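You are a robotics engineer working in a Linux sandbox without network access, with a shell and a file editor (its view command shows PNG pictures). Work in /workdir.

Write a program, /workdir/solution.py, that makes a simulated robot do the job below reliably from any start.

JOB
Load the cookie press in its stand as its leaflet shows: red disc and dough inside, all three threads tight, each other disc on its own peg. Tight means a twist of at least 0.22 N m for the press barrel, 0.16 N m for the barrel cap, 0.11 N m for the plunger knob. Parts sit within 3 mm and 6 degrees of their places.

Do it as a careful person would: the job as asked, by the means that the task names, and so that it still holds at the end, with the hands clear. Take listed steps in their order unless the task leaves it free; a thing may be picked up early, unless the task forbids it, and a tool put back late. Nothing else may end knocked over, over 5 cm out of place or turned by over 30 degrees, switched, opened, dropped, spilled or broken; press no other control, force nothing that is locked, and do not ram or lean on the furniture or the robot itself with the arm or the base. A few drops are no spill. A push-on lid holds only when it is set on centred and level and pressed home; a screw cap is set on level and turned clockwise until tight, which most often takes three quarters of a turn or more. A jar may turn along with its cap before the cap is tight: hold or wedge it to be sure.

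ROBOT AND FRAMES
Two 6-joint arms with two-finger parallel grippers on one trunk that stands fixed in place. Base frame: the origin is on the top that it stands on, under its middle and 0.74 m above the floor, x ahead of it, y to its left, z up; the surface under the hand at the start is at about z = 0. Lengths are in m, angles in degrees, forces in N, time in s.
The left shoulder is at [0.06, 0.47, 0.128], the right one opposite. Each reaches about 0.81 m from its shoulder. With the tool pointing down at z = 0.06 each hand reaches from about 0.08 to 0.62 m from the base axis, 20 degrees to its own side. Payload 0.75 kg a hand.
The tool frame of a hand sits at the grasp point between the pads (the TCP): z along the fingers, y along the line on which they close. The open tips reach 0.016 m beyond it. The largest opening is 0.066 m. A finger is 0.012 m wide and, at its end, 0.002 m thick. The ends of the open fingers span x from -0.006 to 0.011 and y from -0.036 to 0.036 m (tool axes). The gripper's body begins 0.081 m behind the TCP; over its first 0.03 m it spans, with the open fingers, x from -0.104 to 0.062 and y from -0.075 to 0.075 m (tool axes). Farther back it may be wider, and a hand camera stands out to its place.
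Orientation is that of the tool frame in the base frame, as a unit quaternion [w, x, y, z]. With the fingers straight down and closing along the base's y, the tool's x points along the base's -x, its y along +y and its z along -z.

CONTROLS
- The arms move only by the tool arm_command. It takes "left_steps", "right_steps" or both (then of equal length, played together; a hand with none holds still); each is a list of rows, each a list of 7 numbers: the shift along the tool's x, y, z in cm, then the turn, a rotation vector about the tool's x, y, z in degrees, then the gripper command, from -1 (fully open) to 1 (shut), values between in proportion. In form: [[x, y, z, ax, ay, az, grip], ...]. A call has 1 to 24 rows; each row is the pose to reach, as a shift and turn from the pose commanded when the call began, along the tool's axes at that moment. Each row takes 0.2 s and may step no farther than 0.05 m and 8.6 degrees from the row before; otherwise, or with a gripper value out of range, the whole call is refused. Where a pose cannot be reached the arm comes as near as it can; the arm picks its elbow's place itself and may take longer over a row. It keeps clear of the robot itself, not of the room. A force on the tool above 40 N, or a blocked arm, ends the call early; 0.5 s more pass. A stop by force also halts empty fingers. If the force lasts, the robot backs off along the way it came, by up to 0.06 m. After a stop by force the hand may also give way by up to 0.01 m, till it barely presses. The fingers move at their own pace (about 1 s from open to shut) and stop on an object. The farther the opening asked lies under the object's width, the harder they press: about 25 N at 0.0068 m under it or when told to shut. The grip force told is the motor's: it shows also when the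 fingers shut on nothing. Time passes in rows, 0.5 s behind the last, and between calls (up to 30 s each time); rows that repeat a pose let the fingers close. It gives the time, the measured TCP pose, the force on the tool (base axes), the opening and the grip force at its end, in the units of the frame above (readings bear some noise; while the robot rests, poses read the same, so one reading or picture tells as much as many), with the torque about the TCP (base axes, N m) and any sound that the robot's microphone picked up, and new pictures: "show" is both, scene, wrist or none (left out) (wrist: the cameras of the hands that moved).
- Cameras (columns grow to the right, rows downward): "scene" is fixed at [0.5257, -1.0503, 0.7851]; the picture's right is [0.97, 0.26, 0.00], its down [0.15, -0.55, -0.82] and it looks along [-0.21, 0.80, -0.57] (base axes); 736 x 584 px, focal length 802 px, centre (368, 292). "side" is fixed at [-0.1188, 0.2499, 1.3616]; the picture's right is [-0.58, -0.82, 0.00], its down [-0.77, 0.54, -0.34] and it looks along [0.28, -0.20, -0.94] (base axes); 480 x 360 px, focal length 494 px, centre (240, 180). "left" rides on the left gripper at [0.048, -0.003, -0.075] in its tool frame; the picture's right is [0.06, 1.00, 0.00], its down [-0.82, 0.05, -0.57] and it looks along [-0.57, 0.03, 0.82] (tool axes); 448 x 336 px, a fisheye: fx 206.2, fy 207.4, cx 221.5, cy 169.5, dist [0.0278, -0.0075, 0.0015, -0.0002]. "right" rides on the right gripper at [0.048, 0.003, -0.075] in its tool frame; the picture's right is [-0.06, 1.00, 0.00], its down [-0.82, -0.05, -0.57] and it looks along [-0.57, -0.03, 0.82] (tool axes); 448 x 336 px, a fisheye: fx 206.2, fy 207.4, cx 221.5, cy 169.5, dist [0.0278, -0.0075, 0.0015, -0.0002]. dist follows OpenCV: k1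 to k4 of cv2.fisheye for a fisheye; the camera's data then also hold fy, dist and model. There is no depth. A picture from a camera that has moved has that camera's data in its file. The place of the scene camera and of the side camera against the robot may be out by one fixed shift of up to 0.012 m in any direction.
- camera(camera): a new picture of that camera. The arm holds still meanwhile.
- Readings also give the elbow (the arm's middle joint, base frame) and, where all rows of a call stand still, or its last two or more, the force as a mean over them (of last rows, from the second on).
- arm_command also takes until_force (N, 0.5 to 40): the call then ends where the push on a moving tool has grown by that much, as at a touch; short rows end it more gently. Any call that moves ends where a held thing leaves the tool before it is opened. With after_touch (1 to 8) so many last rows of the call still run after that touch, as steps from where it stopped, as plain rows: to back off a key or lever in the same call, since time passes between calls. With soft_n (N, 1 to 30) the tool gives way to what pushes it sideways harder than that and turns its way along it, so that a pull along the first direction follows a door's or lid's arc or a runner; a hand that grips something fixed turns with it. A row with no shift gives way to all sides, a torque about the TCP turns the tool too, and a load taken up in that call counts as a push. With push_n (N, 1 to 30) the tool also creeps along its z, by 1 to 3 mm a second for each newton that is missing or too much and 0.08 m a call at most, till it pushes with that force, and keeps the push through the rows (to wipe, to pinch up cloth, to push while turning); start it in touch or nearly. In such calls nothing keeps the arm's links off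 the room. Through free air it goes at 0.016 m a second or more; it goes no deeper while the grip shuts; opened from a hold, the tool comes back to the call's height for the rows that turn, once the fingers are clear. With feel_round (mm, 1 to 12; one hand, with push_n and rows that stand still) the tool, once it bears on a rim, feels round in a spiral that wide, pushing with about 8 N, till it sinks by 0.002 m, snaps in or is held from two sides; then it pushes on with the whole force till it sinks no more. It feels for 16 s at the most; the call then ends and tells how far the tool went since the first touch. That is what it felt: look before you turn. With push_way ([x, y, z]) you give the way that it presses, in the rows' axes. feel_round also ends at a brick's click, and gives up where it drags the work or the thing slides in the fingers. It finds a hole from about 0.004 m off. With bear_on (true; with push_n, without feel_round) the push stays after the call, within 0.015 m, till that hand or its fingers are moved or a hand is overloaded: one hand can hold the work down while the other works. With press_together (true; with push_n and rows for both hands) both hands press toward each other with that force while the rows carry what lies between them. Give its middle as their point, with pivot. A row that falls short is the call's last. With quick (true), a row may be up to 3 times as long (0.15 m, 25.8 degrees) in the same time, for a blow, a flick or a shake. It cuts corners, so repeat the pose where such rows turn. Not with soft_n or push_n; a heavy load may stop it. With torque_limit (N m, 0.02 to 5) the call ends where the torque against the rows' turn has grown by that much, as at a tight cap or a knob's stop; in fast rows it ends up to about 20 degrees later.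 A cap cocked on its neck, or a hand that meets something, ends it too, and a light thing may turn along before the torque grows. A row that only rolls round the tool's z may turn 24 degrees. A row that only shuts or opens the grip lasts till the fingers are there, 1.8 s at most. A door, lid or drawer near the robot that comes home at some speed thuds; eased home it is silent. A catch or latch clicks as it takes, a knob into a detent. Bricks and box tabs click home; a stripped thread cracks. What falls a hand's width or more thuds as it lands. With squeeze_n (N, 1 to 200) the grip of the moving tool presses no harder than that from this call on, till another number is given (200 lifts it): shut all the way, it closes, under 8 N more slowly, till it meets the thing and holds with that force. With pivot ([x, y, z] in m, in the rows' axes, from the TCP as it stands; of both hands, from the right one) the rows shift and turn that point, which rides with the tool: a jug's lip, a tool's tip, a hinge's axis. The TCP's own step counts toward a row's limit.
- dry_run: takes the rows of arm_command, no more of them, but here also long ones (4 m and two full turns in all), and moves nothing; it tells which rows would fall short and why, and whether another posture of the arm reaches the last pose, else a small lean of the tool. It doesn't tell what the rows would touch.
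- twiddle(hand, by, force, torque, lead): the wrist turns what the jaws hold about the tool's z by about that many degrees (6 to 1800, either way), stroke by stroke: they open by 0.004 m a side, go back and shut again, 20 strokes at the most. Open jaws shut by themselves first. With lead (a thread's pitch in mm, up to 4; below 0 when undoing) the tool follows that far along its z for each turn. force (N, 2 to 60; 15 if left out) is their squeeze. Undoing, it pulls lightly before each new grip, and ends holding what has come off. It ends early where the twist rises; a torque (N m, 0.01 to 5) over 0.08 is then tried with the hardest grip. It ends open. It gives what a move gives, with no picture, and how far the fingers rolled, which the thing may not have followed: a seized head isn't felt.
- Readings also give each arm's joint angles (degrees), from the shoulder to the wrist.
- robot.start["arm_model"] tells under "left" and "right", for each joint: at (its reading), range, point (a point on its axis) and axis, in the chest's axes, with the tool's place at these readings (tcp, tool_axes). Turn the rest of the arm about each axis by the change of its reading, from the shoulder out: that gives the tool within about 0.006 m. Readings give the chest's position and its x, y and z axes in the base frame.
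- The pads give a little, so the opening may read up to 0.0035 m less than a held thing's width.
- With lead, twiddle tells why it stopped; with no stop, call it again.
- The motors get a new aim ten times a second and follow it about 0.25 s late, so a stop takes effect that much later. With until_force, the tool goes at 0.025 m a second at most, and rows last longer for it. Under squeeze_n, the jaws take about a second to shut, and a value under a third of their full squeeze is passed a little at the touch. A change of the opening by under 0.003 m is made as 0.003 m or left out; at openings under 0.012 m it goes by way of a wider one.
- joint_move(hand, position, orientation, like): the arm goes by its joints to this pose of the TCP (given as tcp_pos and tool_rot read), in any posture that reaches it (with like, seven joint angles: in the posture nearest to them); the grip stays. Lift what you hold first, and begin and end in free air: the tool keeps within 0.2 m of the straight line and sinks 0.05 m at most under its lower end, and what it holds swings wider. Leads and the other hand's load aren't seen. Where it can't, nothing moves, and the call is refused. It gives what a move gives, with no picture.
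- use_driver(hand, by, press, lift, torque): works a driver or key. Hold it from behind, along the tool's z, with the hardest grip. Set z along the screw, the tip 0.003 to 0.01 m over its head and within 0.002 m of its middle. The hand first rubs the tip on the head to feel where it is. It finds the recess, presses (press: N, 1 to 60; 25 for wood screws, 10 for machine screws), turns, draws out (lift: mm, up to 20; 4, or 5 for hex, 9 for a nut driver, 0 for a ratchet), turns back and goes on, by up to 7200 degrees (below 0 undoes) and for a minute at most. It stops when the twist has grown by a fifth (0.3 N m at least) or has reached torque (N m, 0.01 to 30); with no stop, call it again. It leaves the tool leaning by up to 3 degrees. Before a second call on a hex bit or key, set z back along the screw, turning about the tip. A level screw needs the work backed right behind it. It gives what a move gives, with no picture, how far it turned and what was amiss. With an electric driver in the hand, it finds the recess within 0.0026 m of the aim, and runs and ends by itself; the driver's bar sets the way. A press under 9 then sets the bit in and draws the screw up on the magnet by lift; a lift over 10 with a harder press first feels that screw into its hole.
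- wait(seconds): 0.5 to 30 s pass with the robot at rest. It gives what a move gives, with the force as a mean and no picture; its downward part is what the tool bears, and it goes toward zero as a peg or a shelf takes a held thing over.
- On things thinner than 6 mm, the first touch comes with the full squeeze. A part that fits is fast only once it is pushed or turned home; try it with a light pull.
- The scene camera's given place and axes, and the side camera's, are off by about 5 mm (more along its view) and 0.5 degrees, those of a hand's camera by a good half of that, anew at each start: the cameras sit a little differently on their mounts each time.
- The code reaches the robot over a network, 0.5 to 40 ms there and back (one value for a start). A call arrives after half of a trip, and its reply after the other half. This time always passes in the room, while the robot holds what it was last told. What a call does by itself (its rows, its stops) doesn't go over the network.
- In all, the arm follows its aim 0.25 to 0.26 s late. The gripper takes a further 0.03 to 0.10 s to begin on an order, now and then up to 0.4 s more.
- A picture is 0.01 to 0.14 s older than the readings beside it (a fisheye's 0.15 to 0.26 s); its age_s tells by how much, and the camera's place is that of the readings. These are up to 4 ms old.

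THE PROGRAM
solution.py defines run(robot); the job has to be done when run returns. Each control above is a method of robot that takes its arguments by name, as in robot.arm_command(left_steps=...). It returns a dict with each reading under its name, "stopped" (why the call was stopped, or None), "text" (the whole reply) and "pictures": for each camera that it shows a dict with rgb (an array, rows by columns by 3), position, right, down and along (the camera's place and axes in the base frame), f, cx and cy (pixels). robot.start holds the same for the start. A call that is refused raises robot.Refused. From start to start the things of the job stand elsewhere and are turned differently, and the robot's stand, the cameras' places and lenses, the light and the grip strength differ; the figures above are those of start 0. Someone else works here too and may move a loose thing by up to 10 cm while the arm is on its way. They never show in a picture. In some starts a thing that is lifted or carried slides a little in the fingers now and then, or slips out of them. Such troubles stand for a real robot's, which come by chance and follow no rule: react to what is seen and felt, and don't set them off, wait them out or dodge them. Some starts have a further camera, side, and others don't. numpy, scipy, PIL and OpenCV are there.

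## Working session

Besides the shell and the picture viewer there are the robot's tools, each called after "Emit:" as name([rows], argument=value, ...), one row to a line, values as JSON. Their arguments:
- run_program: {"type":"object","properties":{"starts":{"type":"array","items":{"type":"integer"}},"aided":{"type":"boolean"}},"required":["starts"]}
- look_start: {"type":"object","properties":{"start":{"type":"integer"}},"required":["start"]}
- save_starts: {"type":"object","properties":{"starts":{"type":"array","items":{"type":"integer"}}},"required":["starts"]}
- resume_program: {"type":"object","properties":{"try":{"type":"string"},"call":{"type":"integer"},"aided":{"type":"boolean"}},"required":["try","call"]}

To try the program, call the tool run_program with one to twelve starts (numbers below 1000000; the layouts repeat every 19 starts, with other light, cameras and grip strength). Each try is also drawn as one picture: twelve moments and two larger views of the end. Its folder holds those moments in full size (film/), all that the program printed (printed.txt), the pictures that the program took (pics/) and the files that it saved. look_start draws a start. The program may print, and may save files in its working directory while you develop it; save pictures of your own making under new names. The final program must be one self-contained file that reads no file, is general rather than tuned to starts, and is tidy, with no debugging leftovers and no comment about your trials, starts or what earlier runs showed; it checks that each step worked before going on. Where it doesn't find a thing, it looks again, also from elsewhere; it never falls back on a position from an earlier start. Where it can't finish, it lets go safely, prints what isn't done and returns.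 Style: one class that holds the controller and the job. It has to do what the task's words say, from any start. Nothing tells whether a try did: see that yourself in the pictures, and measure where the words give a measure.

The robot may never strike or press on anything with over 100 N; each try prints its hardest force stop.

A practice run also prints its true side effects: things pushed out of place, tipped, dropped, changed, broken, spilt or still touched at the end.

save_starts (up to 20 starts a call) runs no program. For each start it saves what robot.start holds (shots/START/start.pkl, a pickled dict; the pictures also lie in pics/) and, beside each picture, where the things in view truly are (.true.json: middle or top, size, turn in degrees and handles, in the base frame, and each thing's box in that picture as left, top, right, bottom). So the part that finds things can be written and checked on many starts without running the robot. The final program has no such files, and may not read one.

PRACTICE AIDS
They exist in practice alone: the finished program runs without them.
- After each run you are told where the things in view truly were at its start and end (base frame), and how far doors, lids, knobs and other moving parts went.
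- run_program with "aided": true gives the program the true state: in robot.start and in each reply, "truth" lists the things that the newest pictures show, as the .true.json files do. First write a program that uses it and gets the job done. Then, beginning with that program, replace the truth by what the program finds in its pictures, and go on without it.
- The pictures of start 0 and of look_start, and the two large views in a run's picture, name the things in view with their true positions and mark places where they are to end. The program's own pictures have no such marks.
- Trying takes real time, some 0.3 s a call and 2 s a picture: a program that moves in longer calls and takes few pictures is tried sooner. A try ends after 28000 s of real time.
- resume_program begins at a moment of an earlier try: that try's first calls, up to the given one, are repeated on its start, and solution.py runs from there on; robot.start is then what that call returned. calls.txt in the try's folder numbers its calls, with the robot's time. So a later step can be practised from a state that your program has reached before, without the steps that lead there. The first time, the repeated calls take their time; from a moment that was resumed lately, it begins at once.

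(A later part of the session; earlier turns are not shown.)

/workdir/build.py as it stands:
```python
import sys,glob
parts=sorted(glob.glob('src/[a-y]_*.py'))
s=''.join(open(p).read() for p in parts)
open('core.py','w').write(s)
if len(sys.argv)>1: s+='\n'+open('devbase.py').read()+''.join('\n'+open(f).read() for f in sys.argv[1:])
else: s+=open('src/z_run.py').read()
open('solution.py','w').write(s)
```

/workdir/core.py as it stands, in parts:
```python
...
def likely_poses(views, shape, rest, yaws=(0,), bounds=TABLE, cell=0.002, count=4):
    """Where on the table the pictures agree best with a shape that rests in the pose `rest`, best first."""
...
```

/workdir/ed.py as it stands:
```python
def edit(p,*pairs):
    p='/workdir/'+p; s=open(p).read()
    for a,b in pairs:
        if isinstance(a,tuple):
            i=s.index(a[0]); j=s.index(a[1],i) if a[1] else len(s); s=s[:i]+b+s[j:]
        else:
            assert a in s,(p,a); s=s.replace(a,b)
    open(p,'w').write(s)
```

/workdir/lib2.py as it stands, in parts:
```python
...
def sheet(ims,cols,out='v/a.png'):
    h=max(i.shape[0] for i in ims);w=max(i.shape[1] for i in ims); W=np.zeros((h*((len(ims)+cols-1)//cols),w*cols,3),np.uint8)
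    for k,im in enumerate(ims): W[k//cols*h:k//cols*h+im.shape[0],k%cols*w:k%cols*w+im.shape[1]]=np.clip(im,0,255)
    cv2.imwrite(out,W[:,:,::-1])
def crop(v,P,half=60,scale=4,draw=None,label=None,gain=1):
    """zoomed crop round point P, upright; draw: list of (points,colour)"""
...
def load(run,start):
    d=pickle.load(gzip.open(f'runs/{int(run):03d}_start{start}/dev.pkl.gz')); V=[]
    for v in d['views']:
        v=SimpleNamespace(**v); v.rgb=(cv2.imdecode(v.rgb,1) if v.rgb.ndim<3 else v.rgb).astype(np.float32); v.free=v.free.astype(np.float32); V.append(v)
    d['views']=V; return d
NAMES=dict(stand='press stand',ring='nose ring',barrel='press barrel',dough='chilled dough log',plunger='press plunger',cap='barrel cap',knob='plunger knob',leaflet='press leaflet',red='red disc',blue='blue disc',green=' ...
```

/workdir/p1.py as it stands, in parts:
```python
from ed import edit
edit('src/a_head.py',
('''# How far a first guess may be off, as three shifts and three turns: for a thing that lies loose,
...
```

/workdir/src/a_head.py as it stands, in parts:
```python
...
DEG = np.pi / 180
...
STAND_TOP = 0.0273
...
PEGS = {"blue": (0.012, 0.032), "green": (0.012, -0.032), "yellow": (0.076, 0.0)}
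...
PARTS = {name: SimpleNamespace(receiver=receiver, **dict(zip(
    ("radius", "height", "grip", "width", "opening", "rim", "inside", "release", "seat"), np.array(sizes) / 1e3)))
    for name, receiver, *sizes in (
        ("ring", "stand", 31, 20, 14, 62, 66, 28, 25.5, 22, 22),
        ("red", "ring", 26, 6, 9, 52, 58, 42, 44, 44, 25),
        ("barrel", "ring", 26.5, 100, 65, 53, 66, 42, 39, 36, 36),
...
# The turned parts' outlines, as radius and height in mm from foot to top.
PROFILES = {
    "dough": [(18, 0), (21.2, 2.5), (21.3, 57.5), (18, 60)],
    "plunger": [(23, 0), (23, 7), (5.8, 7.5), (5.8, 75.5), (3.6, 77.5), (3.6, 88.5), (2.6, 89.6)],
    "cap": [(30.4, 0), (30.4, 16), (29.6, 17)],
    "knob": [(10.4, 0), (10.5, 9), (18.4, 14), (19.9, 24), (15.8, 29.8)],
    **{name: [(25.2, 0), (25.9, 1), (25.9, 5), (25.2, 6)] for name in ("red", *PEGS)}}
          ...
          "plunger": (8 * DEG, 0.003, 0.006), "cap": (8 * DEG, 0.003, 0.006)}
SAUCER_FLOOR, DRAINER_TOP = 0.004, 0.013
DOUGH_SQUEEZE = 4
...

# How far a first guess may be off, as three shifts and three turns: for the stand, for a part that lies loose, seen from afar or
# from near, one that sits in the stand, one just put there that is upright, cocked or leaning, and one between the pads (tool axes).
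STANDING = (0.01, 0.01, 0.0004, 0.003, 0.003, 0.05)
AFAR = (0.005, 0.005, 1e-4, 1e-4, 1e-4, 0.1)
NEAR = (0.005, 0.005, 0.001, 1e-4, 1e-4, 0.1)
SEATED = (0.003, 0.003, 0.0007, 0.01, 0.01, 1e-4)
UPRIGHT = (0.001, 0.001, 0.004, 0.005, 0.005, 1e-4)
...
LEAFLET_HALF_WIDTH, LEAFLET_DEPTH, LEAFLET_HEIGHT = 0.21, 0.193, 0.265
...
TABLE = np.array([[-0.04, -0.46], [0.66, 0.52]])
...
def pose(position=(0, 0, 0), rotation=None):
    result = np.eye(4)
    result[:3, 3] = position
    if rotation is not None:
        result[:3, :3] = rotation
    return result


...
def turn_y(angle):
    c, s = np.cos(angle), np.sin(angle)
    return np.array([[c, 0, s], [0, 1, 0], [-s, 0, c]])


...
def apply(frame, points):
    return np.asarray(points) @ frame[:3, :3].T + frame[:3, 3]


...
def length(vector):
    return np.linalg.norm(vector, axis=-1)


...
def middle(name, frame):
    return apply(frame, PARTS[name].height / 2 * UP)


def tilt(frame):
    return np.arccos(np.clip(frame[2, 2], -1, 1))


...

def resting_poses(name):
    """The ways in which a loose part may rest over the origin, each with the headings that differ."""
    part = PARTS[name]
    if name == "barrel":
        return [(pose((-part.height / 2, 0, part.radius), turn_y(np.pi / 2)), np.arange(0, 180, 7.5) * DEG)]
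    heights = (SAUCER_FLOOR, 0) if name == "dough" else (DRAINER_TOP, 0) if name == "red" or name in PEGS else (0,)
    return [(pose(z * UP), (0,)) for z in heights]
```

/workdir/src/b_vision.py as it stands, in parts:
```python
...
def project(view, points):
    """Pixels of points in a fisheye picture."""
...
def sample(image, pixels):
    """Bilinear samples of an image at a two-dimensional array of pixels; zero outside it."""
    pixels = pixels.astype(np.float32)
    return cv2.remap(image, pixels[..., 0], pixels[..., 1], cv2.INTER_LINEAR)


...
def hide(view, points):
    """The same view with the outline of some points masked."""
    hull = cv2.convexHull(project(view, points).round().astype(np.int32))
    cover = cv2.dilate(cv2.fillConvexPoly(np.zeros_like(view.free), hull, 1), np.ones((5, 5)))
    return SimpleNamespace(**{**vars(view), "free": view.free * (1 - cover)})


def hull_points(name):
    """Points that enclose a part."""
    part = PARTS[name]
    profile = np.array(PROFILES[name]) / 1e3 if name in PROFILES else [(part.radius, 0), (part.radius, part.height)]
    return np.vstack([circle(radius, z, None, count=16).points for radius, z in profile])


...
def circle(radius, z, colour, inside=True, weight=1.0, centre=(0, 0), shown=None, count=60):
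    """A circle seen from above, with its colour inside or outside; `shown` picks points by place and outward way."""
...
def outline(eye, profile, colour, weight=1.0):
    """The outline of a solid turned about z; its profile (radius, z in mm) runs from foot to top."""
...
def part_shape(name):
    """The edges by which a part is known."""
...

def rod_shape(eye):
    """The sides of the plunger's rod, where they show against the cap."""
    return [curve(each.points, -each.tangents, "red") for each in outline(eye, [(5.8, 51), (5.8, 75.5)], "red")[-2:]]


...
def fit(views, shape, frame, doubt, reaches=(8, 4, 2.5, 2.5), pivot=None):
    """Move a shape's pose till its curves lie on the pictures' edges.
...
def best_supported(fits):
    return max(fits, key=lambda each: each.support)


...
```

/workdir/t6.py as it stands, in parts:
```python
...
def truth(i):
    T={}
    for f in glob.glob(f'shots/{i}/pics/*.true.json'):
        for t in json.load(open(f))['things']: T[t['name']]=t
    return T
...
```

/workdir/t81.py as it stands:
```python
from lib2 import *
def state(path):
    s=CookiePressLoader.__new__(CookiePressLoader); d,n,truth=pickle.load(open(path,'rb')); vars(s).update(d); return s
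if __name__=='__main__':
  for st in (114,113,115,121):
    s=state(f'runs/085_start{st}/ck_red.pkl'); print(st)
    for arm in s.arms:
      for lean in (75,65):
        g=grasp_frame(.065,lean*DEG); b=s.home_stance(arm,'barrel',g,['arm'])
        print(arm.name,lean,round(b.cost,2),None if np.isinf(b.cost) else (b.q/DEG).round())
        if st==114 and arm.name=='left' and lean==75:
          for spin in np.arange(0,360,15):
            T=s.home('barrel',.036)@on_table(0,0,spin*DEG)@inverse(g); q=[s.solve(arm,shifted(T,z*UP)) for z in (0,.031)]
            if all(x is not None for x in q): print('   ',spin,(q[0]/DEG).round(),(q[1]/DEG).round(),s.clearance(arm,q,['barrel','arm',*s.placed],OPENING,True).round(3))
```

Emit:
run_program(starts=[1,5,7,16,0,3,8,15], aided=true)

```text
start 1: the program ran to its end; ended at 616 s after 498 calls; force stops 0; side effects: none; picture: runs/087_start1/film.png
truly, at the start (base frame, m): press stand middle [0.296, -0.085, 0.028], turned -144.0 degrees; nose ring middle [0.125, 0.127, 0.01], turned -96.0 degrees; blue disc middle [0.233, -0.29, 0.016], turned -97.0 degrees; red disc middle [0.306, -0.299, 0.016], turned -97.0 degrees; green disc middle [0.38, -0.308, 0.016], turned -97.0 degrees; yellow disc middle [0.453, -0.318, 0.016], turned -97.0 degrees; chilled dough log middle [0.228, 0.275, 0.034], turned -99.0 degrees; press plunger middle [0.484, -0.033, 0.045], turned 63.0 degrees; press barrel middle [0.449, 0.155, 0.026], turned 11.0 degrees; barrel cap middle [0.248, 0.104, 0.009], turned -51.0 degrees; plunger knob middle [0.489, -0.16, 0.016], turned -69.0 degrees; press leaflet middle [0.634, -0.03, 0.133], turned -90.0 degrees; ribbed drainer middle [0.343, -0.304, 0.007], turned -97.0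 degrees; white saucer middle [0.228, 0.275, 0.007], turned -99.0 degrees; sugar bee middle [0.305, -0.58, 0.038], turned 0.0 degrees; sugar bee middle [0.253, -0.58, 0.038], turned 0.0 degrees
truly, at the end (base frame, m): press stand middle [0.296, -0.085, 0.028], turned -144.0 degrees; nose ring middle [0.279, 0.394, 0.031], turned 32.0 degrees; blue disc middle [0.314, -0.077, 0.031], turned -68.0 degrees; red disc middle [0.306, -0.299, 0.016], turned -97.0 degrees; green disc middle [0.375, -0.328, 0.014], turned -98.0 degrees; yellow disc middle [0.453, -0.318, 0.016], turned -97.0 degrees; chilled dough log middle [0.413, 0.292, 0.03], turned 178.0 degrees; press plunger middle [0.295, 0.188, 0.014], turned -115.0 degrees; press barrel middle [0.444, 0.149, 0.026], turned -73.0 degrees; barrel cap middle [0.278, 0.062, 0.009], turned -126.0 degrees; plunger knob middle [0.08, -0.122, 0.017], turned -179.0 degrees; sugar bee middle [0.305, -0.58, 0.038], turned 0.0 degrees; sugar bee middle [0.253, -0.58, 0.038], turned 0.0 degrees; cake pillar middle [0.357, -0.58, 0.05], turned -90.0 degrees; ribbed drainer middle [0.343, -0.304, 0.007], turned -97.0 degrees; white saucer middle [0.228, 0.275, 0.007], turned -99.0 degrees
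Trying cap stage: no put
Trying barrel the barrel part slipped from the fingers
Not done: put the ring part, put the red part, put the barrel part, screw the barrel part, put the dough part, put the plunger part, put the cap part,
  TRUTH 
real 617 calls 497 t 616.4

start 5: the program ran to its end; ended at 613 s after 492 calls; force stops 0; side effects: none; picture: runs/087_start5/film.png
truly, at the start (base frame, m): press stand middle [0.297, -0.053, 0.028], turned -95.0 degrees; nose ring middle [0.449, 0.263, 0.01], turned -160.0 degrees; blue disc middle [0.212, -0.289, 0.016], turned -89.0 degrees; red disc middle [0.286, -0.287, 0.016], turned -89.0 degrees; green disc middle [0.36, -0.286, 0.016], turned -89.0 degrees; yellow disc middle [0.434, -0.284, 0.016], turned -89.0 degrees; chilled dough log middle [0.232, 0.307, 0.034], turned -70.0 degrees; press plunger middle [0.367, 0.381, 0.045], turned -3.0 degrees; press barrel middle [0.127, 0.042, 0.026], turned -98.0 degrees; barrel cap middle [0.438, -0.09, 0.009], turned -146.0 degrees; plunger knob middle [0.428, 0.092, 0.016], turned 14.0 degrees; ribbed drainer middle [0.323, -0.287, 0.007], turned -89.0 degrees; press leaflet middle [0.612, 0.063, 0.133], turned -89.0 degrees; white saucer middle [0.232, 0.307, 0.007], turned -70.0 degrees; sugar bee middle [0.305, -0.53, 0.038], turned 0.0 degrees; cake pillar middle [0.357, -0.53, 0.05], turned -90.0 degrees
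truly, at the end (base frame, m): press stand middle [0.297, -0.053, 0.028], turned -95.0 degrees; nose ring middle [0.335, 0.211, 0.031], turned -31.0 degrees; blue disc middle [0.283, 0.035, 0.031], turned -70.0 degrees; red disc middle [0.286, -0.287, 0.016], turned -89.0 degrees; green disc middle [0.346, -0.307, 0.014], turned -85.0 degrees; yellow disc middle [0.434, -0.284, 0.016], turned -89.0 degrees; chilled dough log middle [0.141, 0.213, 0.03], turned -65.0 degrees; press plunger middle [0.267, 0.141, 0.014], turned 174.0 degrees; press barrel middle [0.14, -0.033, 0.026], turned 156.0 degrees; barrel cap middle [0.427, -0.028, 0.009], turned -159.0 degrees; plunger knob middle [0.095, -0.125, 0.017], turned -117.0 degrees; sugar bee middle [0.305, -0.53, 0.038], turned 0.0 degrees; sugar bee middle [0.253, -0.53, 0.038], turned 0.0 degrees; cake pillar middle [0.357, -0.53, 0.05], turned -90.0 degrees; sugar bee middle [0.305, -0.585, 0.038], turned 0.0 degrees; sugar bee middle [0.253, -0.585, 0.038], turned 0.0 degrees
Trying cap stage: no put
Trying barrel stage: pick failed
Not done: put the ring part, put the red part, put the barrel part, screw the barrel part, put the dough part, put the plunger part, put the cap part,
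  TRUTH 
real 611 calls 492 t 613.2

start 7: the program ran to its end; ended at 664 s after 529 calls; force stops 0; side effects: none; picture: runs/087_start7/film.png
truly, at the start (base frame, m): press stand middle [0.373, 0.019, 0.028], turned -170.0 degrees; nose ring middle [0.271, 0.182, 0.01], turned -169.0 degrees; blue disc middle [0.236, -0.232, 0.016], turned -84.0 degrees; red disc middle [0.31, -0.224, 0.016], turned -84.0 degrees; green disc middle [0.384, -0.216, 0.016], turned -84.0 degrees; yellow disc middle [0.457, -0.207, 0.016], turned -84.0 degrees; chilled dough log middle [0.249, 0.329, 0.034], turned -88.0 degrees; press plunger middle [0.485, 0.273, 0.045], turned -108.0 degrees; press barrel middle [0.137, -0.009, 0.026], turned -109.0 degrees; barrel cap middle [0.457, 0.16, 0.009], turned 68.0 degrees; plunger knob middle [0.4, -0.107, 0.016], turned -96.0 degrees; ribbed drainer middle [0.347, -0.22, 0.007], turned -84.0 degrees; press leaflet middle [0.618, 0.013, 0.133], turned -89.0 degrees; white saucer middle [0.249, 0.329, 0.007], turned -88.0 degrees; sugar bee middle [0.305, -0.53, 0.038], turned 0.0 degrees; cake pillar middle [0.357, -0.53, 0.05], turned -90.0 degrees
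truly, at the end (base frame, m): 
Trying green the green part slipped from the fingers
Not done: put the ring part, put the red part, put the barrel part, screw the barrel part, put the dough part, put the plunger part, put the cap part,
  TRUTH 
real 620 calls 525 t 663.5

start 16: the program ran to its end; ended at 509 s after 418 calls; force stops 0; side effects: none; picture: runs/087_start16/film.png
truly, at the start (base frame, m): press stand middle [0.21, -0.078, 0.028], turned 27.0 degrees; nose ring middle [0.162, 0.102, 0.01], turned 164.0 degrees; blue disc middle [0.124, -0.266, 0.016], turned -94.0 degrees; red disc middle [0.198, -0.271, 0.016], turned -94.0 degrees; green disc middle [0.272, -0.277, 0.016], turned -94.0 degrees; yellow disc middle [0.345, -0.282, 0.016], turned -94.0 degrees; chilled dough log middle [0.243, 0.25, 0.034], turned -110.0 degrees; press plunger middle [0.378, 0.404, 0.045], turned -1.0 degrees; press barrel middle [0.095, 0.29, 0.026], turned -85.0 degrees; barrel cap middle [0.391, 0.117, 0.009], turned 7.0 degrees; plunger knob middle [0.383, -0.092, 0.016], turned 169.0 degrees; press leaflet middle [0.572, -0.017, 0.133], turned -91.0 degrees; ribbed drainer middle [0.235, -0.274, 0.007], turned -94.0 degrees; white saucer middle [0.243, 0.25, 0.007], turned -110.0 degrees; cake pillar middle [0.307, -0.53, 0.05], turned -90.0 degrees; sugar bee middle [0.255, -0.53, 0.038], turned 0.0 degrees
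truly, at the end (base frame, m): press stand middle [0.21, -0.078, 0.028], turned 27.0 degrees; nose ring middle [0.395, 0.304, 0.031], turned 11.0 degrees; blue disc middle [0.233, -0.061, 0.037], turned -39.0 degrees; red disc middle [0.198, -0.271, 0.016], turned -94.0 degrees; green disc middle [0.262, -0.274, 0.016], turned -33.0 degrees; yellow disc middle [0.345, -0.282, 0.016], turned -94.0 degrees; chilled dough log middle [0.374, -0.118, 0.021], turned -149.0 degrees; press plunger middle [0.378, 0.404, 0.045], turned -1.0 degrees; press barrel middle [0.095, 0.29, 0.026], turned -85.0 degrees; barrel cap middle [0.426, 0.169, 0.009], turned 8.0 degrees; plunger knob middle [0.345, 0.082, 0.017], turned -2.0 degrees; cake pillar middle [0.307, -0.53, 0.05], turned -90.0 degrees; sugar bee middle [0.255, -0.53, 0.038], turned 0.0 degrees; sugar bee middle [0.203, -0.53, 0.038], turned 0.0 degrees; cake pillar middle [0.307, -0.585, 0.05], turned -90.0 degrees; sugar bee middle [0.255, -0.585, 0.038], turned 0.0 degrees
Trying cap stage: pick failed
Trying plunger stage: pick failed
Trying barrel stage: no pick
Not done: put the ring part, put the red part, put the barrel part, screw the barrel part, put the dough part, put the plunger part, put the cap part,
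  TRUTH 
real 516 calls 417 t 509.0

start 0: the program ran to its end; ended at 550 s after 432 calls; force stops 0; side effects: none; picture: runs/087_start0/film.png
truly, at the start (base frame, m): press stand middle [0.207, -0.053, 0.028], turned 155.0 degrees; nose ring middle [0.43, 0.34, 0.01], turned -38.0 degrees; blue disc middle [0.234, -0.242, 0.016], turned -112.0 degrees; red disc middle [0.302, -0.269, 0.016], turned -112.0 degrees; green disc middle [0.371, -0.297, 0.016], turned -112.0 degrees; yellow disc middle [0.44, -0.324, 0.016], turned -112.0 degrees; chilled dough log middle [0.257, 0.248, 0.034], turned -75.0 degrees; press plunger middle [0.138, 0.116, 0.045], turned 68.0 degrees; press barrel middle [0.481, 0.205, 0.026], turned -3.0 degrees; barrel cap middle [0.26, 0.122, 0.009], turned 176.0 degrees; plunger knob middle [0.39, 0.127, 0.016], turned -73.0 degrees; white saucer middle [0.257, 0.248, 0.007], turned -75.0 degrees; ribbed drainer middle [0.337, -0.283, 0.007], turned -112.0 degrees; press leaflet middle [0.634, -0.03, 0.133], turned -90.0 degrees
truly, at the end (base frame, m): press stand middle [0.207, -0.053, 0.028], turned 155.0 degrees; nose ring middle [0.343, 0.03, 0.01], turned 22.0 degrees; blue disc middle [0.234, -0.242, 0.016], turned -112.0 degrees; red disc middle [0.326, -0.244, 0.011], turned -67.0 degrees; green disc middle [0.371, -0.297, 0.016], turned -112.0 degrees; yellow disc middle [0.218, -0.1, 0.031], turned -89.0 degrees; chilled dough log middle [0.243, 0.245, 0.026], turned -172.0 degrees; press plunger middle [0.196, 0.088, 0.045], turned 68.0 degrees; press barrel middle [0.481, 0.205, 0.026], turned -3.0 degrees; barrel cap middle [0.371, 0.367, 0.031], turned 93.0 degrees; plunger knob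 middle [0.341, -0.153, 0.016], turned 62.0 degrees; sugar bee middle [0.305, -0.58, 0.038], turned 0.0 degrees; sugar bee middle [0.253, -0.58, 0.038], turned 0.0 degrees; cake pillar middle [0.357, -0.58, 0.05], turned -90.0 degrees; ribbed drainer middle [0.337, -0.283, 0.007], turned -112.0 degrees; sugar bee middle [0.305, -0.635, 0.038], turned 0.0 degrees
Trying ring stage: no put
Trying knob stage: no put
Trying plunger stage: pick failed
Trying barrel stage: no pick
Not done: put the ring part, put the red part, put the barrel part, screw the barrel part, put the dough part, put the plunger part, put the cap part,
  TRUTH 
real 528 calls 431 t 549.6

start 3: the program ran to its end; ended at 644 s after 507 calls; force stops 0; side effects: none; picture: runs/087_start3/film.png
truly, at the start (base frame, m): press stand middle [0.303, -0.02, 0.028], turned -92.0 degrees; nose ring middle [0.159, 0.016, 0.01], turned 44.0 degrees; blue disc middle [0.202, -0.26, 0.016], turned -97.0 degrees; red disc middle [0.276, -0.269, 0.016], turned -97.0 degrees; green disc middle [0.349, -0.278, 0.016], turned -97.0 degrees; yellow disc middle [0.423, -0.287, 0.016], turned -97.0 degrees; chilled dough log middle [0.212, 0.29, 0.034], turned -88.0 degrees; press plunger middle [0.37, 0.175, 0.045], turned 158.0 degrees; press barrel middle [0.479, 0.101, 0.026], turned -125.0 degrees; barrel cap middle [0.339, 0.345, 0.009], turned 74.0 degrees; plunger knob middle [0.43, -0.022, 0.016], turned 68.0 degrees; ribbed drainer middle [0.312, -0.274, 0.007], turned -97.0 degrees; white saucer middle [0.212, 0.29, 0.007], turned -88.0 degrees; press leaflet middle [0.634, 0.02, 0.133], turned -90.0 degrees; cake pillar middle [0.357, -0.53, 0.05], turned -90.0 degrees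; sugar bee middle [0.305, -0.53, 0.038], turned 0.0 degrees
truly, at the end (base frame, m): press stand middle [0.303, -0.02, 0.028], turned -92.0 degrees; nose ring middle [0.213, 0.152, 0.01], turned 104.0 degrees; blue disc middle [0.202, -0.26, 0.016], turned -97.0 degrees; red disc middle [0.28, -0.281, 0.016], turned -100.0 degrees; green disc middle [0.349, -0.278, 0.016], turned -97.0 degrees; yellow disc middle [0.317, -0.06, 0.037], turned -18.0 degrees; chilled dough log middle [0.211, 0.294, 0.025], turned 130.0 degrees; press plunger middle [0.439, -0.121, 0.014], turned -72.0 degrees; press barrel middle [0.308, 0.046, 0.075], turned 145.0 degrees; barrel cap middle [0.305, 0.36, 0.03], turned -50.0 degrees; plunger knob middle [0.186, 0.03, 0.016], turned -97.0 degrees; sugar bee middle [0.305, -0.53, 0.038], turned 0.0 degrees; sugar bee middle [0.253, -0.53, 0.038], turned 0.0 degrees; cake pillar middle [0.357, -0.53, 0.05], turned -90.0 degrees; sugar bee middle [0.305, -0.585, 0.038], turned 0.0 degrees; sugar bee middle [0.253, -0.585, 0.038], turned 0.0 degrees
Trying ring stage: no put
Trying knob stage: no put
Not done: put the ring part, put the red part, put the barrel part, screw the barrel part, put the dough part, put the plunger part, put the cap part,
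  TRUTH 
real 626 calls 502 t 644.3

start 8: the program ran to its end; ended at 650 s after 502 calls; force stops 0; side effects: none; picture: runs/087_start8/film.png
truly, at the start (base frame, m): press stand middle [0.392, -0.106, 0.028], turned 175.0 degrees; nose ring middle [0.457, 0.223, 0.01], turned -145.0 degrees; blue disc middle [0.205, -0.253, 0.016], turned -87.0 degrees; red disc middle [0.279, -0.249, 0.016], turned -87.0 degrees; green disc middle [0.353, -0.245, 0.016], turned -87.0 degrees; yellow disc middle [0.427, -0.24, 0.016], turned -87.0 degrees; chilled dough log middle [0.282, 0.306, 0.034], turned -88.0 degrees; press plunger middle [0.341, 0.054, 0.045], turned -178.0 degrees; press barrel middle [0.207, 0.002, 0.026], turned 57.0 degrees; barrel cap middle [0.355, 0.133, 0.009], turned -100.0 degrees; plunger knob middle [0.132, 0.119, 0.016], turned -107.0 degrees; ribbed drainer middle [0.316, -0.247, 0.007], turned -87.0 degrees; white saucer middle [0.282, 0.306, 0.007], turned -88.0 degrees; press leaflet middle [0.634, 0.02, 0.133], turned -90.0 degrees; cake pillar middle [0.357, -0.53, 0.05], turned -90.0 degrees; sugar bee middle [0.305, -0.53, 0.038], turned 0.0 degrees
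truly, at the end (base frame, m): press stand middle [0.392, -0.106, 0.028], turned 175.0 degrees; nose ring middle [0.464, 0.026, 0.01], turned -10.0 degrees; blue disc middle [0.205, -0.253, 0.016], turned -87.0 degrees; red disc middle [0.274, -0.223, 0.012], turned -31.0 degrees; green disc middle [0.353, -0.245, 0.016], turned -87.0 degrees; yellow disc middle [0.312, -0.143, 0.031], turned -119.0 degrees; chilled dough log middle [0.268, 0.303, 0.025], turned -152.0 degrees; press plunger middle [0.084, -0.222, 0.014], turned -82.0 degrees; press barrel middle [0.46, -0.11, 0.075], turned -122.0 degrees; barrel cap middle [0.225, 0.175, 0.031], turned -66.0 degrees; plunger knob middle [0.432, 0.118, 0.016], turned 15.0 degrees; sugar bee middle [0.305, -0.53, 0.038], turned 0.0 degrees; sugar bee middle [0.253, -0.53, 0.038], turned 0.0 degrees; cake pillar middle [0.357, -0.53, 0.05], turned -90.0 degrees; sugar bee middle [0.305, -0.585, 0.038], turned 0.0 degrees; sugar bee middle [0.253, -0.585, 0.038], turned 0.0 degrees
Trying ring stage: no put
Trying knob stage: no put
Not done: put the ring part, put the red part, put the barrel part, screw the barrel part, put the dough part, put the plunger part, put the cap part,
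  TRUTH 
real 623 calls 500 t 649.9

start 15: the program ran to its end; ended at 597 s after 469 calls; force stops 0; side effects: none; picture: runs/087_start15/film.png
truly, at the start (base frame, m): press stand middle [0.206, -0.07, 0.028], turned -90.0 degrees; nose ring middle [0.335, -0.163, 0.01], turned -145.0 degrees; blue disc middle [0.02, -0.279, 0.016], turned -104.0 degrees; red disc middle [0.091, -0.297, 0.016], turned -104.0 degrees; green disc middle [0.163, -0.314, 0.016], turned -104.0 degrees; yellow disc middle [0.235, -0.332, 0.016], turned -104.0 degrees; chilled dough log middle [0.116, 0.228, 0.034], turned -88.0 degrees; press plunger middle [0.068, 0.101, 0.045], turned -39.0 degrees; press barrel middle [0.251, 0.124, 0.026], turned 123.0 degrees; barrel cap middle [0.388, 0.33, 0.009], turned 131.0 degrees; plunger knob middle [0.096, -0.068, 0.016], turned -101.0 degrees; cake pillar middle [0.257, -0.58, 0.05], turned -90.0 degrees; honeycomb plate middle [0.36, -0.635, 0.037], turned -90.0 degrees; cake pillar middle [0.257, -0.635, 0.05], turned -90.0 degrees; sugar bee middle [0.205, -0.58, 0.038], turned 0.0 degrees; press leaflet middle [0.534, -0.03, 0.133], turned -90.0 degrees
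truly, at the end (base frame, m): press stand middle [0.206, -0.07, 0.028], turned -90.0 degrees; nose ring middle [0.343, 0.003, 0.01], turned 125.0 degrees; blue disc middle [0.02, -0.279, 0.016], turned -104.0 degrees; red disc middle [0.113, -0.324, 0.014], turned -130.0 degrees; green disc middle [0.164, -0.314, 0.016], turned -103.0 degrees; yellow disc middle [0.248, -0.044, 0.036], turned -41.0 degrees; chilled dough log middle [0.115, 0.217, 0.026], turned -171.0 degrees; press plunger middle [0.292, 0.343, 0.023], turned -51.0 degrees; press barrel middle [0.251, 0.124, 0.026], turned 123.0 degrees; barrel cap middle [0.323, 0.358, 0.009], turned 75.0 degrees; plunger knob middle [0.342, -0.087, 0.016], turned -12.0 degrees; cake pillar middle [0.257, -0.58, 0.05], turned -90.0 degrees; sugar bee middle [0.205, -0.58, 0.038], turned 0.0 degrees; sugar bee middle [0.153, -0.58, 0.038], turned 0.0 degrees; cake pillar middle [0.257, -0.635, 0.05], turned -90.0 degrees; sugar bee middle [0.205, -0.635, 0.038], turned 0.0 degrees
Trying ring stage: no put
Trying knob stage: no put
Trying barrel stage: no pick
Not done: put the ring part, put the red part, put the barrel part, screw the barrel part, put the dough part, put the plunger part, put the cap part,
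  TRUTH 
real 576 calls 467 t 597.1
```

```bash
cd /workdir; ls -la runs/087*/dev.pkl.gz | awk '{printf "%d ", $5/1e6}'; for s in 1 5 7 16 0 3 8 15; do echo; echo -n "$s: "; grep STAGED runs/087_start$s/log.txt | python3 -c "
import sys,re,ast
for l in sys.stdin:
    h,d=l.split('{',1); d=ast.literal_eval('{'+d); h=h.split(); print(h[1],'t',d['tilt'],'y',round(d['yaw']),'wy',h[-1],'z',d['centre'][2],[k for k in d if k not in('centre','yaw','tilt','foot_top_z')] or '',end=' | ')"; done; grep STAGED runs/087_start7/log.txt | head -2; grep -B7 "pick failed" runs/087_start{5,16,0}/log.txt | cut -c1-150 | grep -v STAGED; python3 - <<'E'
from lib2 import *
ims=[]
for s in (7,16,8,3):
    V=[v for v in load(87,s)['views'] if getattr(v,'kind','')=='near']
    for n in dict.fromkeys(v.tag for v in V):
        v=[v for v in V if v.tag==n][1]; ims.append(crop(v,v.truth[NAMES[n]]['centre'],65,1.7,label=f'{s} {n}'))
sheet(ims[:24],6)
E
```

```text
4 6 5 5 5 5 5 5 
1: ring t 90 y 32 wy 120 z 0.031  | knob t 59 y -179 wy 40 z 0.017  | dough t 0 y 178 wy 40 z 0.03  | plunger t 103 y -115 wy 160 z 0.014  | blue t 0 y -68 wy 0 z 0.031  | green t 27 y -98 wy 0 z 0.014  | 
5: ring t 90 y -31 wy 240 z 0.031  | knob t 61 y -117 wy 320 z 0.017  | dough t 0 y -65 wy 160 z 0.03  | plunger t 103 y 174 wy 240 z 0.014  | blue t 0 y -70 wy 280 z 0.031  | green t 26 y -85 wy 80 z 0.014  | 
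7: ring t 90 y -69 wy 200 z 0.031  | cap t 180 y -102 wy 160 z 0.009  | knob t 0 y -96 wy 280 z 0.016  | dough t 0 y -88 wy 160 z 0.034  | plunger t 0 y -108 wy 280 z 0.045  | barrel t 90 y -109 wy 320 z 0.026  | blue t 0 y -84 wy 200 z 0.016  | 
16: ring t 90 y 11 wy 280 z 0.031  | knob t 59 y -2 wy 200 z 0.017  | dough t 90 y -149 wy 120 z 0.021  | blue t 13 y -39 wy 160 z 0.037  | green t 0 y -33 wy 120 z 0.016  | 
0: cap t 96 y 93 wy 0 z 0.031  | dough t 90 y -172 wy 280 z 0.026  | yellow t 0 y -89 wy 0 z 0.031  | red t 18 y -67 wy 240 z 0.011  | 
3: cap t 90 y -50 wy 40 z 0.03  | dough t 90 y 130 wy 40 z 0.025  | plunger t 103 y -72 wy 200 z 0.014  | yellow t 13 y -18 wy 120 z 0.037  | red t 0 y -100 wy 0 z 0.016  | barrel t 171 y 145 wy 160 z 0.075  | 
8: cap t 96 y -66 wy 200 z 0.031  | dough t 90 y -152 wy 120 z 0.025  | plunger t 103 y -82 wy 200 z 0.014  | yellow t 0 y -119 wy 320 z 0.031  | red t 22 y -31 wy 280 z 0.012  | barrel t 8 y -122 wy 240 z 0.075  | 
15: cap t 96 y 121 wy 240 z 0.031  | dough t 0 y -88 wy 280 z 0.034  | plunger t 90 y -51 wy 40 z 0.023  | yellow t 11 y -41 wy 120 z 0.036  | red t 25 y -130 wy 120 z 0.014  | STAGED ring 90 drop 0.003 wanted yaw 200 {'centre': [0.128, -0.182, 0.031], 'yaw': -69.0, 'tilt': 90, 'foot_top_z': [-0.012, 0.074]}
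STAGED cap 140 drop 0.1 wanted yaw 160 {'centre': [0.061, 0.267, 0.009], 'yaw': -102.0, 'tilt': 180, 'foot_top_z': [0.0, 0.017]}
runs/087_start5/log.txt-   [304] sight plunger 0.77/66 0.76/66 err [ 4.  -1.7 -0.7] tilt 0.0
runs/087_start5/log.txt-   [307] sight plunger 0.85/91 0.86/91 err [ 4.6 -2.1  1.4] tilt 0.0
runs/087_start5/log.txt-   [313] held plunger 0.86/91 0.86/98 change [ 0.3  0.4 -1.7] 1.0 err [ 5.6 -3.   1.7] foot 69.7 tilt 1.1 0 F [0.2, -0.6, -3.2
runs/087_start5/log.txt-   [319] held plunger 0.86/98 0.90/98 change [ 2.1 -0.5 -0. ] 0.2 err [ 5.5 -1.8  0.3] foot 43.3 tilt 90.1 91 F [-0.3, -1.7, -
runs/087_start5/log.txt-   [348] sight barrel 1.00/84 1.00/84 err [ 4.7 -0.5 -0.4] tilt 90.0
runs/087_start5/log.txt-   [351] sight barrel 0.08/84 0.17/80 err None tilt None
runs/087_start5/log.txt:Trying barrel stage: pick failed
--
runs/087_start16/log.txt-== checkpoint survey call 117 t=110.0
runs/087_start16/log.txt-   [126] sight ring 0.80/155 0.79/155 err [ 0.5  0.3 -0.2] tilt 0.0
runs/087_start16/log.txt-   [129] sight ring 0.75/147 0.75/147 err [ 0.4  2.3 -1.3] tilt 0.0
runs/087_start16/log.txt-   [135] held ring 0.30/123 0.19/104 change [-0.7 -0.4 -0.3] 0.3 err [-0.5  2.8 -0.1] foot 50.9 tilt 0.2 0 F [0.4, -0.4, -2.2
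runs/087_start16/log.txt-   [141] held ring 0.30/127 0.33/106 change [ 2.4  0.5 -1.1] 1.6 err [ 3.2 -3.6 -1.6] foot 37.1 tilt 88.3 90 F [1.4, -0.6, 0.
runs/087_start16/log.txt-   [169] sight cap 0.05/92 0.06/92 err None tilt None
runs/087_start16/log.txt:Trying cap stage: pick failed
--
runs/087_start16/log.txt-   [228] sight dough 0.98/51 0.98/51 err [-2.6 -0.2  2.9] tilt 0.0
runs/087_start16/log.txt-   [232] sight dough 0.92/76 0.92/76 err [-2.6 -0.   2.5] tilt 0.0
runs/087_start16/log.txt-   [239] held dough 0.92/76 0.97/63 change [ 0.6  0.7 -0.5] 1.2 err [-2.4 -0.9  2.2] foot 60.2 tilt 0.8 0 F [0.0, 1.8, -1.6]
runs/087_start16/log.txt-REFUSED joint_move it found no way there; nothing moved {'position': [0.349, -0.093, 0.219], 'like': [63.907, 38.087, 0.0, 40
runs/087_start16/log.txt-   [246] held dough 0.97/63 0.92/64 change [-0.2 -0.1  1.2] 0.1 err [-3.4 -2.5 -1.2] foot 28.8 tilt 90.0 91 F [0.1, 0.8, 1.5]
runs/087_start16/log.txt-   [273] sight plunger 0.17/56 0.16/56 err None tilt None
runs/087_start16/log.txt:Trying plunger stage: pick failed
--
runs/087_start0/log.txt-   [240] sight dough 1.00/62 1.00/62 err [-2.1  0.8  1. ] tilt 0.0
runs/087_start0/log.txt-   [243] sight dough 0.96/78 0.97/78 err [-1.4 -0.1  1.2] tilt 0.0
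runs/087_start0/log.txt-   [249] held dough 0.97/78 1.00/63 change [ 0.  -0.2 -0. ] 0.2 err [-1.1  0.1  1.5] foot 59.5 tilt 0.3 0 F [-0.8, 0.3, -2.0]
runs/087_start0/log.txt-REFUSED joint_move it found no way there; nothing moved {'position': [0.26, 0.227, 0.142], 'like': [58.517, 13.497, 0.0, 95.21
runs/087_start0/log.txt-   [254] held dough 1.00/63 1.00/62 change [2.  0.7 0.2] 0.3 err [-1.   0.8  1.6] foot 51.5 tilt 80.4 80 F [-0.3, -1.5, -0.4]
runs/087_start0/log.txt-   [283] sight plunger 0.04/69 0.04/66 err None tilt None
runs/087_start0/log.txt:Trying plunger stage: pick failed
```

View /workdir/v/a.png

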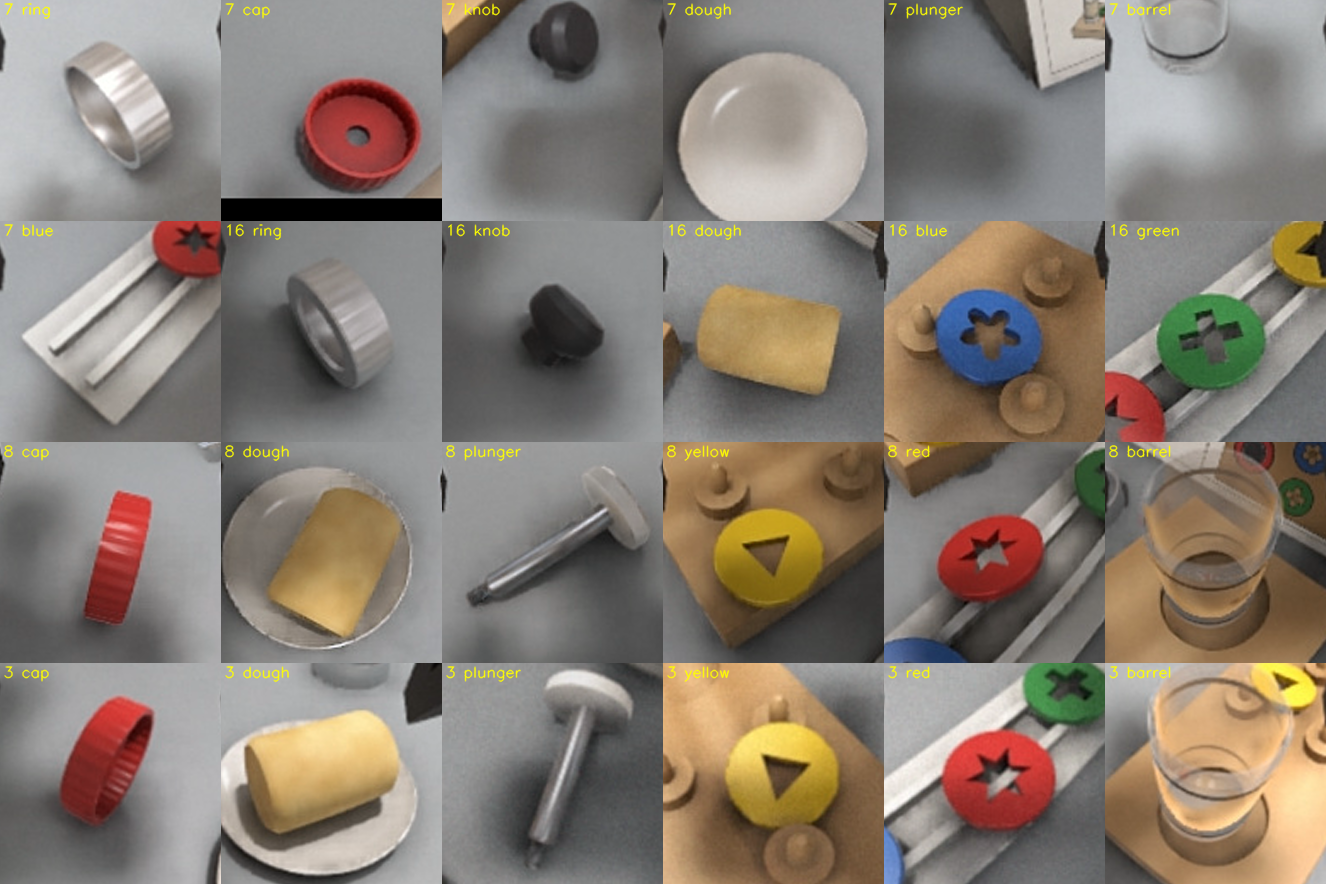

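```bash
cd /workdir && python3 - <<'E'
from ed import edit
edit('src/a_head.py',
('PROFILES = {\n','PROFILES = {\n    "ring": [(30.8, 0), (30.8, 19.6)],\n    "barrel": [(26.5, 0), (26.5, 100)],\n'),
("SAUCER_FLOOR, DRAINER_TOP =","""# The angles, in degrees, by which a part that has fallen may be tipped.
TIPPED = {"ring": (90, 180), "barrel": (0,), "dough": (90,), "plunger": (103,), "cap": (92, 180), "knob": (60, 180)}
SAUCER_FLOOR, DRAINER_TOP ="""),
("""# How far a first guess may be off, as three shifts and three turns: for the stand, for a part that lies loose, seen from afar or
# from near, one that sits in the stand, one just put there that is upright, cocked or leaning, and one between the pads (tool axes).
""","""# How far a first guess may be off, as three shifts and three turns: for the stand, for a part that lies loose, seen from afar
# or from near, one that has fallen, one that sits in the stand, one just put there that is upright, cocked or leaning, and
# one between the pads (tool axes).
"""),
("SEATED = (","FALLEN = (0.008, 0.008, 0.008, 0.2, 0.2, 0.2)\nSEATED = ("),
(("def resting_poses(name):",None),'''def resting(name, angle=0.0, z=0.0):
    """A part's pose with its middle over the origin, tipped by `angle` and with its lowest point at the height `z`."""
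    axes = turn_y(angle)
    return pose((-axes[0, 2] * PARTS[name].height / 2, 0, z - (hull_points(name) @ axes[2]).min()), axes)


def resting_poses(name, fallen=False):
    """The ways in which a loose part may rest over the origin, each with the headings that look different."""
    angles = [90 if name == "barrel" else 0, *TIPPED.get(name, ()) * fallen]
    trays = [SAUCER_FLOOR] if name == "dough" else [DRAINER_TOP] if name == "red" or name in PEGS else []
    yaws = np.arange(0, 180 if name in ("barrel", "dough") else 360, 7.5 if PARTS[name].height > 0.05 else 15) * DEG
    return [(resting(name, angle * DEG, z), yaws if angle % 180 else (0,))
            for z, angle in product(trays + [0] + [STAND_TOP] * fallen, angles)]


def top(name, frame):
    return apply(frame, hull_points(name))[:, 2].max()


def is_tipped(name, frame):
    """Whether a part has to be stood up first; the barrel can be taken as it lies."""
    return name != "barrel" and tilt(frame) > 45 * DEG
'''))
edit('src/b_vision.py',
('''    part = PARTS[name]
    profile = np.array(PROFILES[name]) / 1e3 if name in PROFILES else [(part.radius, 0), (part.radius, part.height)]
    return np.vstack([circle(radius, z, None, count=16).points for radius, z in profile])
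''','''    return np.vstack([circle(radius, z, None, count=16).points for radius, z in np.array(PROFILES[name]) / 1e3])
'''),
('''def rod_shape(eye):''','''def fallen_shape(name):
    """The edges by which a part is known whichever way up it lies. Ring and cap are cups with a hole in their floor."""
    if name not in ("ring", "cap"):
        return part_shape(name)
    colour, hole, mouth, floor, back = ("any", 0.0207, 0.0195, 0.0025, 0) if name == "ring" else ("red", 0.0065, 0, 0.013, 0.017)

    def cup(eye):
        def past_rim(points, _):
            return length((points + (eye - points) * (mouth - floor) / (eye[2] - floor))[:, :2]) < 0.026

        curves, side = outline(eye, PROFILES[name], colour), (eye[2] - back) / (mouth - back)
        if side > 2:
            return curves + [circle(0.0275, mouth, "any", count=40), circle(hole, floor, "any", shown=past_rim, count=30)]
        return curves + [circle(hole, back, "any", count=40)] * bool(side < -1)

    return cup


def rod_shape(eye):'''))
E
python3 build.py; cat > t83.py <<'E'
from t81 import *
import time
def merit_of(views,name,shape,guess):
    centre=middle(name,guess)
    rim = circle(0.028, min(centre[2], 0.015), None, centre=centre[:2], count=12).points
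    showing = [view for view in views if sample(view.free, project(view, rim)[None]).mean() > 0.8]
    return [fit([view], shape, guess, AFAR, (4, 2.5, 2.5), pose(centre)) for view in sorted(showing, key=lambda view: length(view.pose[:3, 3] - centre))[:3]]
def cands(s,views,name,bounds):
    across, up = np.meshgrid(np.linspace(-1, 1, 9), np.linspace(0, 1, 7))
    sh = np.stack([up * LEAFLET_DEPTH, across * LEAFLET_HALF_WIDTH, up * LEAFLET_HEIGHT], axis=-1).reshape(-1, 3)
    views=[hide(v,apply(s.leaflet,sh)) for v in views]; out=[]
    for rest,yaws in resting_poses(name,True):
        shape=fallen_shape(name) if is_tipped(name,rest) else part_shape(name)
        for score,g in likely_poses(views,shape,rest,yaws,bounds,count=4):
            fits=merit_of(views,name,shape,g)
            if fits:
                sc=length(np.std([e.pose[:3,3] for e in fits],axis=0)); out.append((np.mean([e.share for e in fits])+.3*score-15*sc,score,best_supported(fits).pose))
    return sorted(out,key=lambda e:-e[0])
def cases():
    for st in (1,5,7,16,0,3,8,15):
        V=load(87,st)['views']; s=state(f'runs/087_start{st}/ck_messy.pkl')
        for n in dict.fromkeys(v.tag for v in V if getattr(v,'kind','')=='far'):
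            if st==7 and n not in('ring','cap') or (st,n)==(15,'dough'): continue
            far=[v for v in V if getattr(v,'kind','')=='far' and v.tag==n]; near=[v for v in V if getattr(v,'kind','')=='near' and v.tag==n]
            yield st,s,n,far,near,[v for v in V if getattr(v,'kind','')=='survey'],near[-1].truth[NAMES[n]]
if __name__=='__main__':
  for st,s,n,far,near,sv,t in cases():
    P=np.array(t['centre']); t0=time.time()
    C=cands(s,far,n,P[:2]+[[-.16],[.16]]) if sys.argv[1]=='far' else cands(s,sv,n,TABLE)
    ok=[c for c in C if length((middle(n,c[2])-P)[:2])<.025]; bad=[c for c in C if length((middle(n,c[2])-P)[:2])>.04]
    f=lambda c:f"{c[0]:.2f}/{c[1]:.2f} t{tilt(c[2])/DEG:.0f} {((middle(n,c[2])-P)*1e3).round()}"
    print(st,n,'t',t['tilt'],'| ok',ok and f(ok[0]),'| bad',bad and f(bad[0]),f'{time.time()-t0:.0f}s','' if ok and (not bad or ok[0][0]>bad[0][0]) else '<<<<',flush=True)
E
(timeout 1500 python3 t83.py survey > o2.txt 2>&1 &) ; python3 t83.py far
```

```text
1 ring t 90 | ok 0.94/0.54 t90 [ 8. -1. -0.] | bad 0.60/0.55 t90 [-79. -84.  27.] 0s 
1 knob t 59 | ok 1.27/0.95 t60 [ 0.  3. -0.] | bad 0.79/0.55 t60 [159.   3.  -0.] 1s 
1 dough t 0 | ok 1.25/0.93 t0 [ 5. -4. -0.] | bad 0.60/0.62 t0 [-120. -174.   27.] 0s 
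1 plunger t 103 | ok 0.73/0.50 t103 [ 5. -2. -0.] | bad 0.53/0.37 t103 [ 87. -33.  -0.] 1s 
1 blue t 0 | ok 1.28/0.94 t0 [ 1. -2. -1.] | bad [] 0s 
1 green t 27 | ok 1.22/0.95 t0 [ -2.  -2. -11.] | bad [] 0s 
5 ring t 90 | ok 0.78/0.56 t90 [-1.  1. -0.] | bad 0.53/0.49 t90 [-72.  58.  27.] 0s 
5 knob t 61 | ok 1.28/0.94 t60 [ 3.  0. -0.] | bad 0.70/0.43 t180 [ 23. 135.  -3.] 0s 
5 dough t 0 | ok 1.28/0.93 t0 [ 5. -1.  4.] | bad 0.47/0.45 t90 [ 122. -157.   19.] 0s 
5 plunger t 103 | ok 0.64/0.53 t103 [ 4. -2. -0.] | bad 0.64/0.46 t103 [46. 64. -0.] 1s 
5 blue t 0 | ok 1.28/0.93 t0 [ 4. -3. -1.] | bad 0.53/0.31 t0 [ 22. -40. -28.] 0s 
5 green t 26 | ok 1.22/0.94 t0 [  4.   1. -11.] | bad 0.28/0.24 t0 [-81.  14.  16.] 0s 
7 ring t 90 | ok 0.47/0.57 t90 [-14. -15.  27.] | bad 0.85/0.51 t90 [103. -68.  -0.] 0s <<<<
7 cap t 180 | ok [] | bad 1.15/0.95 t0 [73. 17. -0.] 1s <<<<
16 ring t 90 | ok 0.55/0.55 t90 [15. -4. -0.] | bad 0.72/0.64 t90 [-112.  -60.   -0.] 0s <<<<
16 knob t 59 | ok 1.23/0.94 t60 [-0. -4. -0.] | bad 0.79/0.62 t60 [-134. -120.   27.] 1s 
16 dough t 90 | ok 1.28/0.94 t90 [-3. -2.  0.] | bad 0.69/0.51 t90 [-67.  50.   4.] 0s 
16 blue t 13 | ok 1.28/0.93 t0 [-2.  1. -7.] | bad 0.37/0.31 t0 [ 86. -64. -21.] 0s 
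16 green t 0 | ok 1.28/0.94 t0 [-4. -1. -0.] | bad 0.39/0.26 t0 [ 58. 143.   0.] 0s 
0 cap t 96 | ok 0.97/0.76 t92 [-0. -1. -0.] | bad 0.27/0.29 t180 [-94. -89.   5.] 1s 
0 dough t 90 | ok 1.24/0.92 t90 [-1. -2. -5.] | bad 0.59/0.54 t90 [140. 125.  -1.] 1s 
0 yellow t 0 | ok 1.28/0.93 t0 [-2.  1. -1.] | bad 0.44/0.43 t0 [-111.   47.   -1.] 0s 
0 red t 18 | ok 0.91/0.95 t0 [ 1.  3. -8.] | bad 0.35/0.24 t0 [-73. 111.  19.] 0s 
3 cap t 90 | ok 0.87/0.79 t92 [ 7. -3.  1.] | bad 0.43/0.38 t92 [ 34. -27.   1.] 1s 
3 dough t 90 | ok 1.28/0.93 t90 [ 5. -2.  0.] | bad 0.57/0.70 t0 [80. 50. 32.] 0s 
3 plunger t 103 | ok 0.62/0.42 t103 [ 7. -8. 27.] | bad 0.52/0.51 t0 [-96.   4.  58.] 1s 
3 yellow t 13 | ok 1.20/0.93 t0 [ 4. -1. -7.] | bad 0.47/0.40 t0 [ 41. 142. -34.] 0s 
3 red t 0 | ok 1.28/0.95 t0 [-1. -2. -0.] | bad [] 0s Traceback (most recent call last):
  File "/workdir/t83.py", line 29, in <module>
    C=cands(s,far,n,P[:2]+[[-.16],[.16]]) if sys.argv[1]=='far' else cands(s,sv,n,TABLE)
      ~~~~~^^^^^^^^^^^^^^^^^^^^^^^^^^^^^^
  File "/workdir/t83.py", line 14, in cands
    for score,g in likely_poses(views,shape,rest,yaws,bounds,count=4):
                   ~~~~~~~~~~~~^^^^^^^^^^^^^^^^^^^^^^^^^^^^^^^^^^^^^^
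  File "/workdir/core.py", line 557, in likely_poses
    border = int(max(length(point[:2]) for _, point, _ in marks) / cell) + 3
                 ~~~^^^^^^^^^^^^^^^^^^^^^^^^^^^^^^^^^^^^^^^^^^^^
ValueError: max() iterable argument is empty
```

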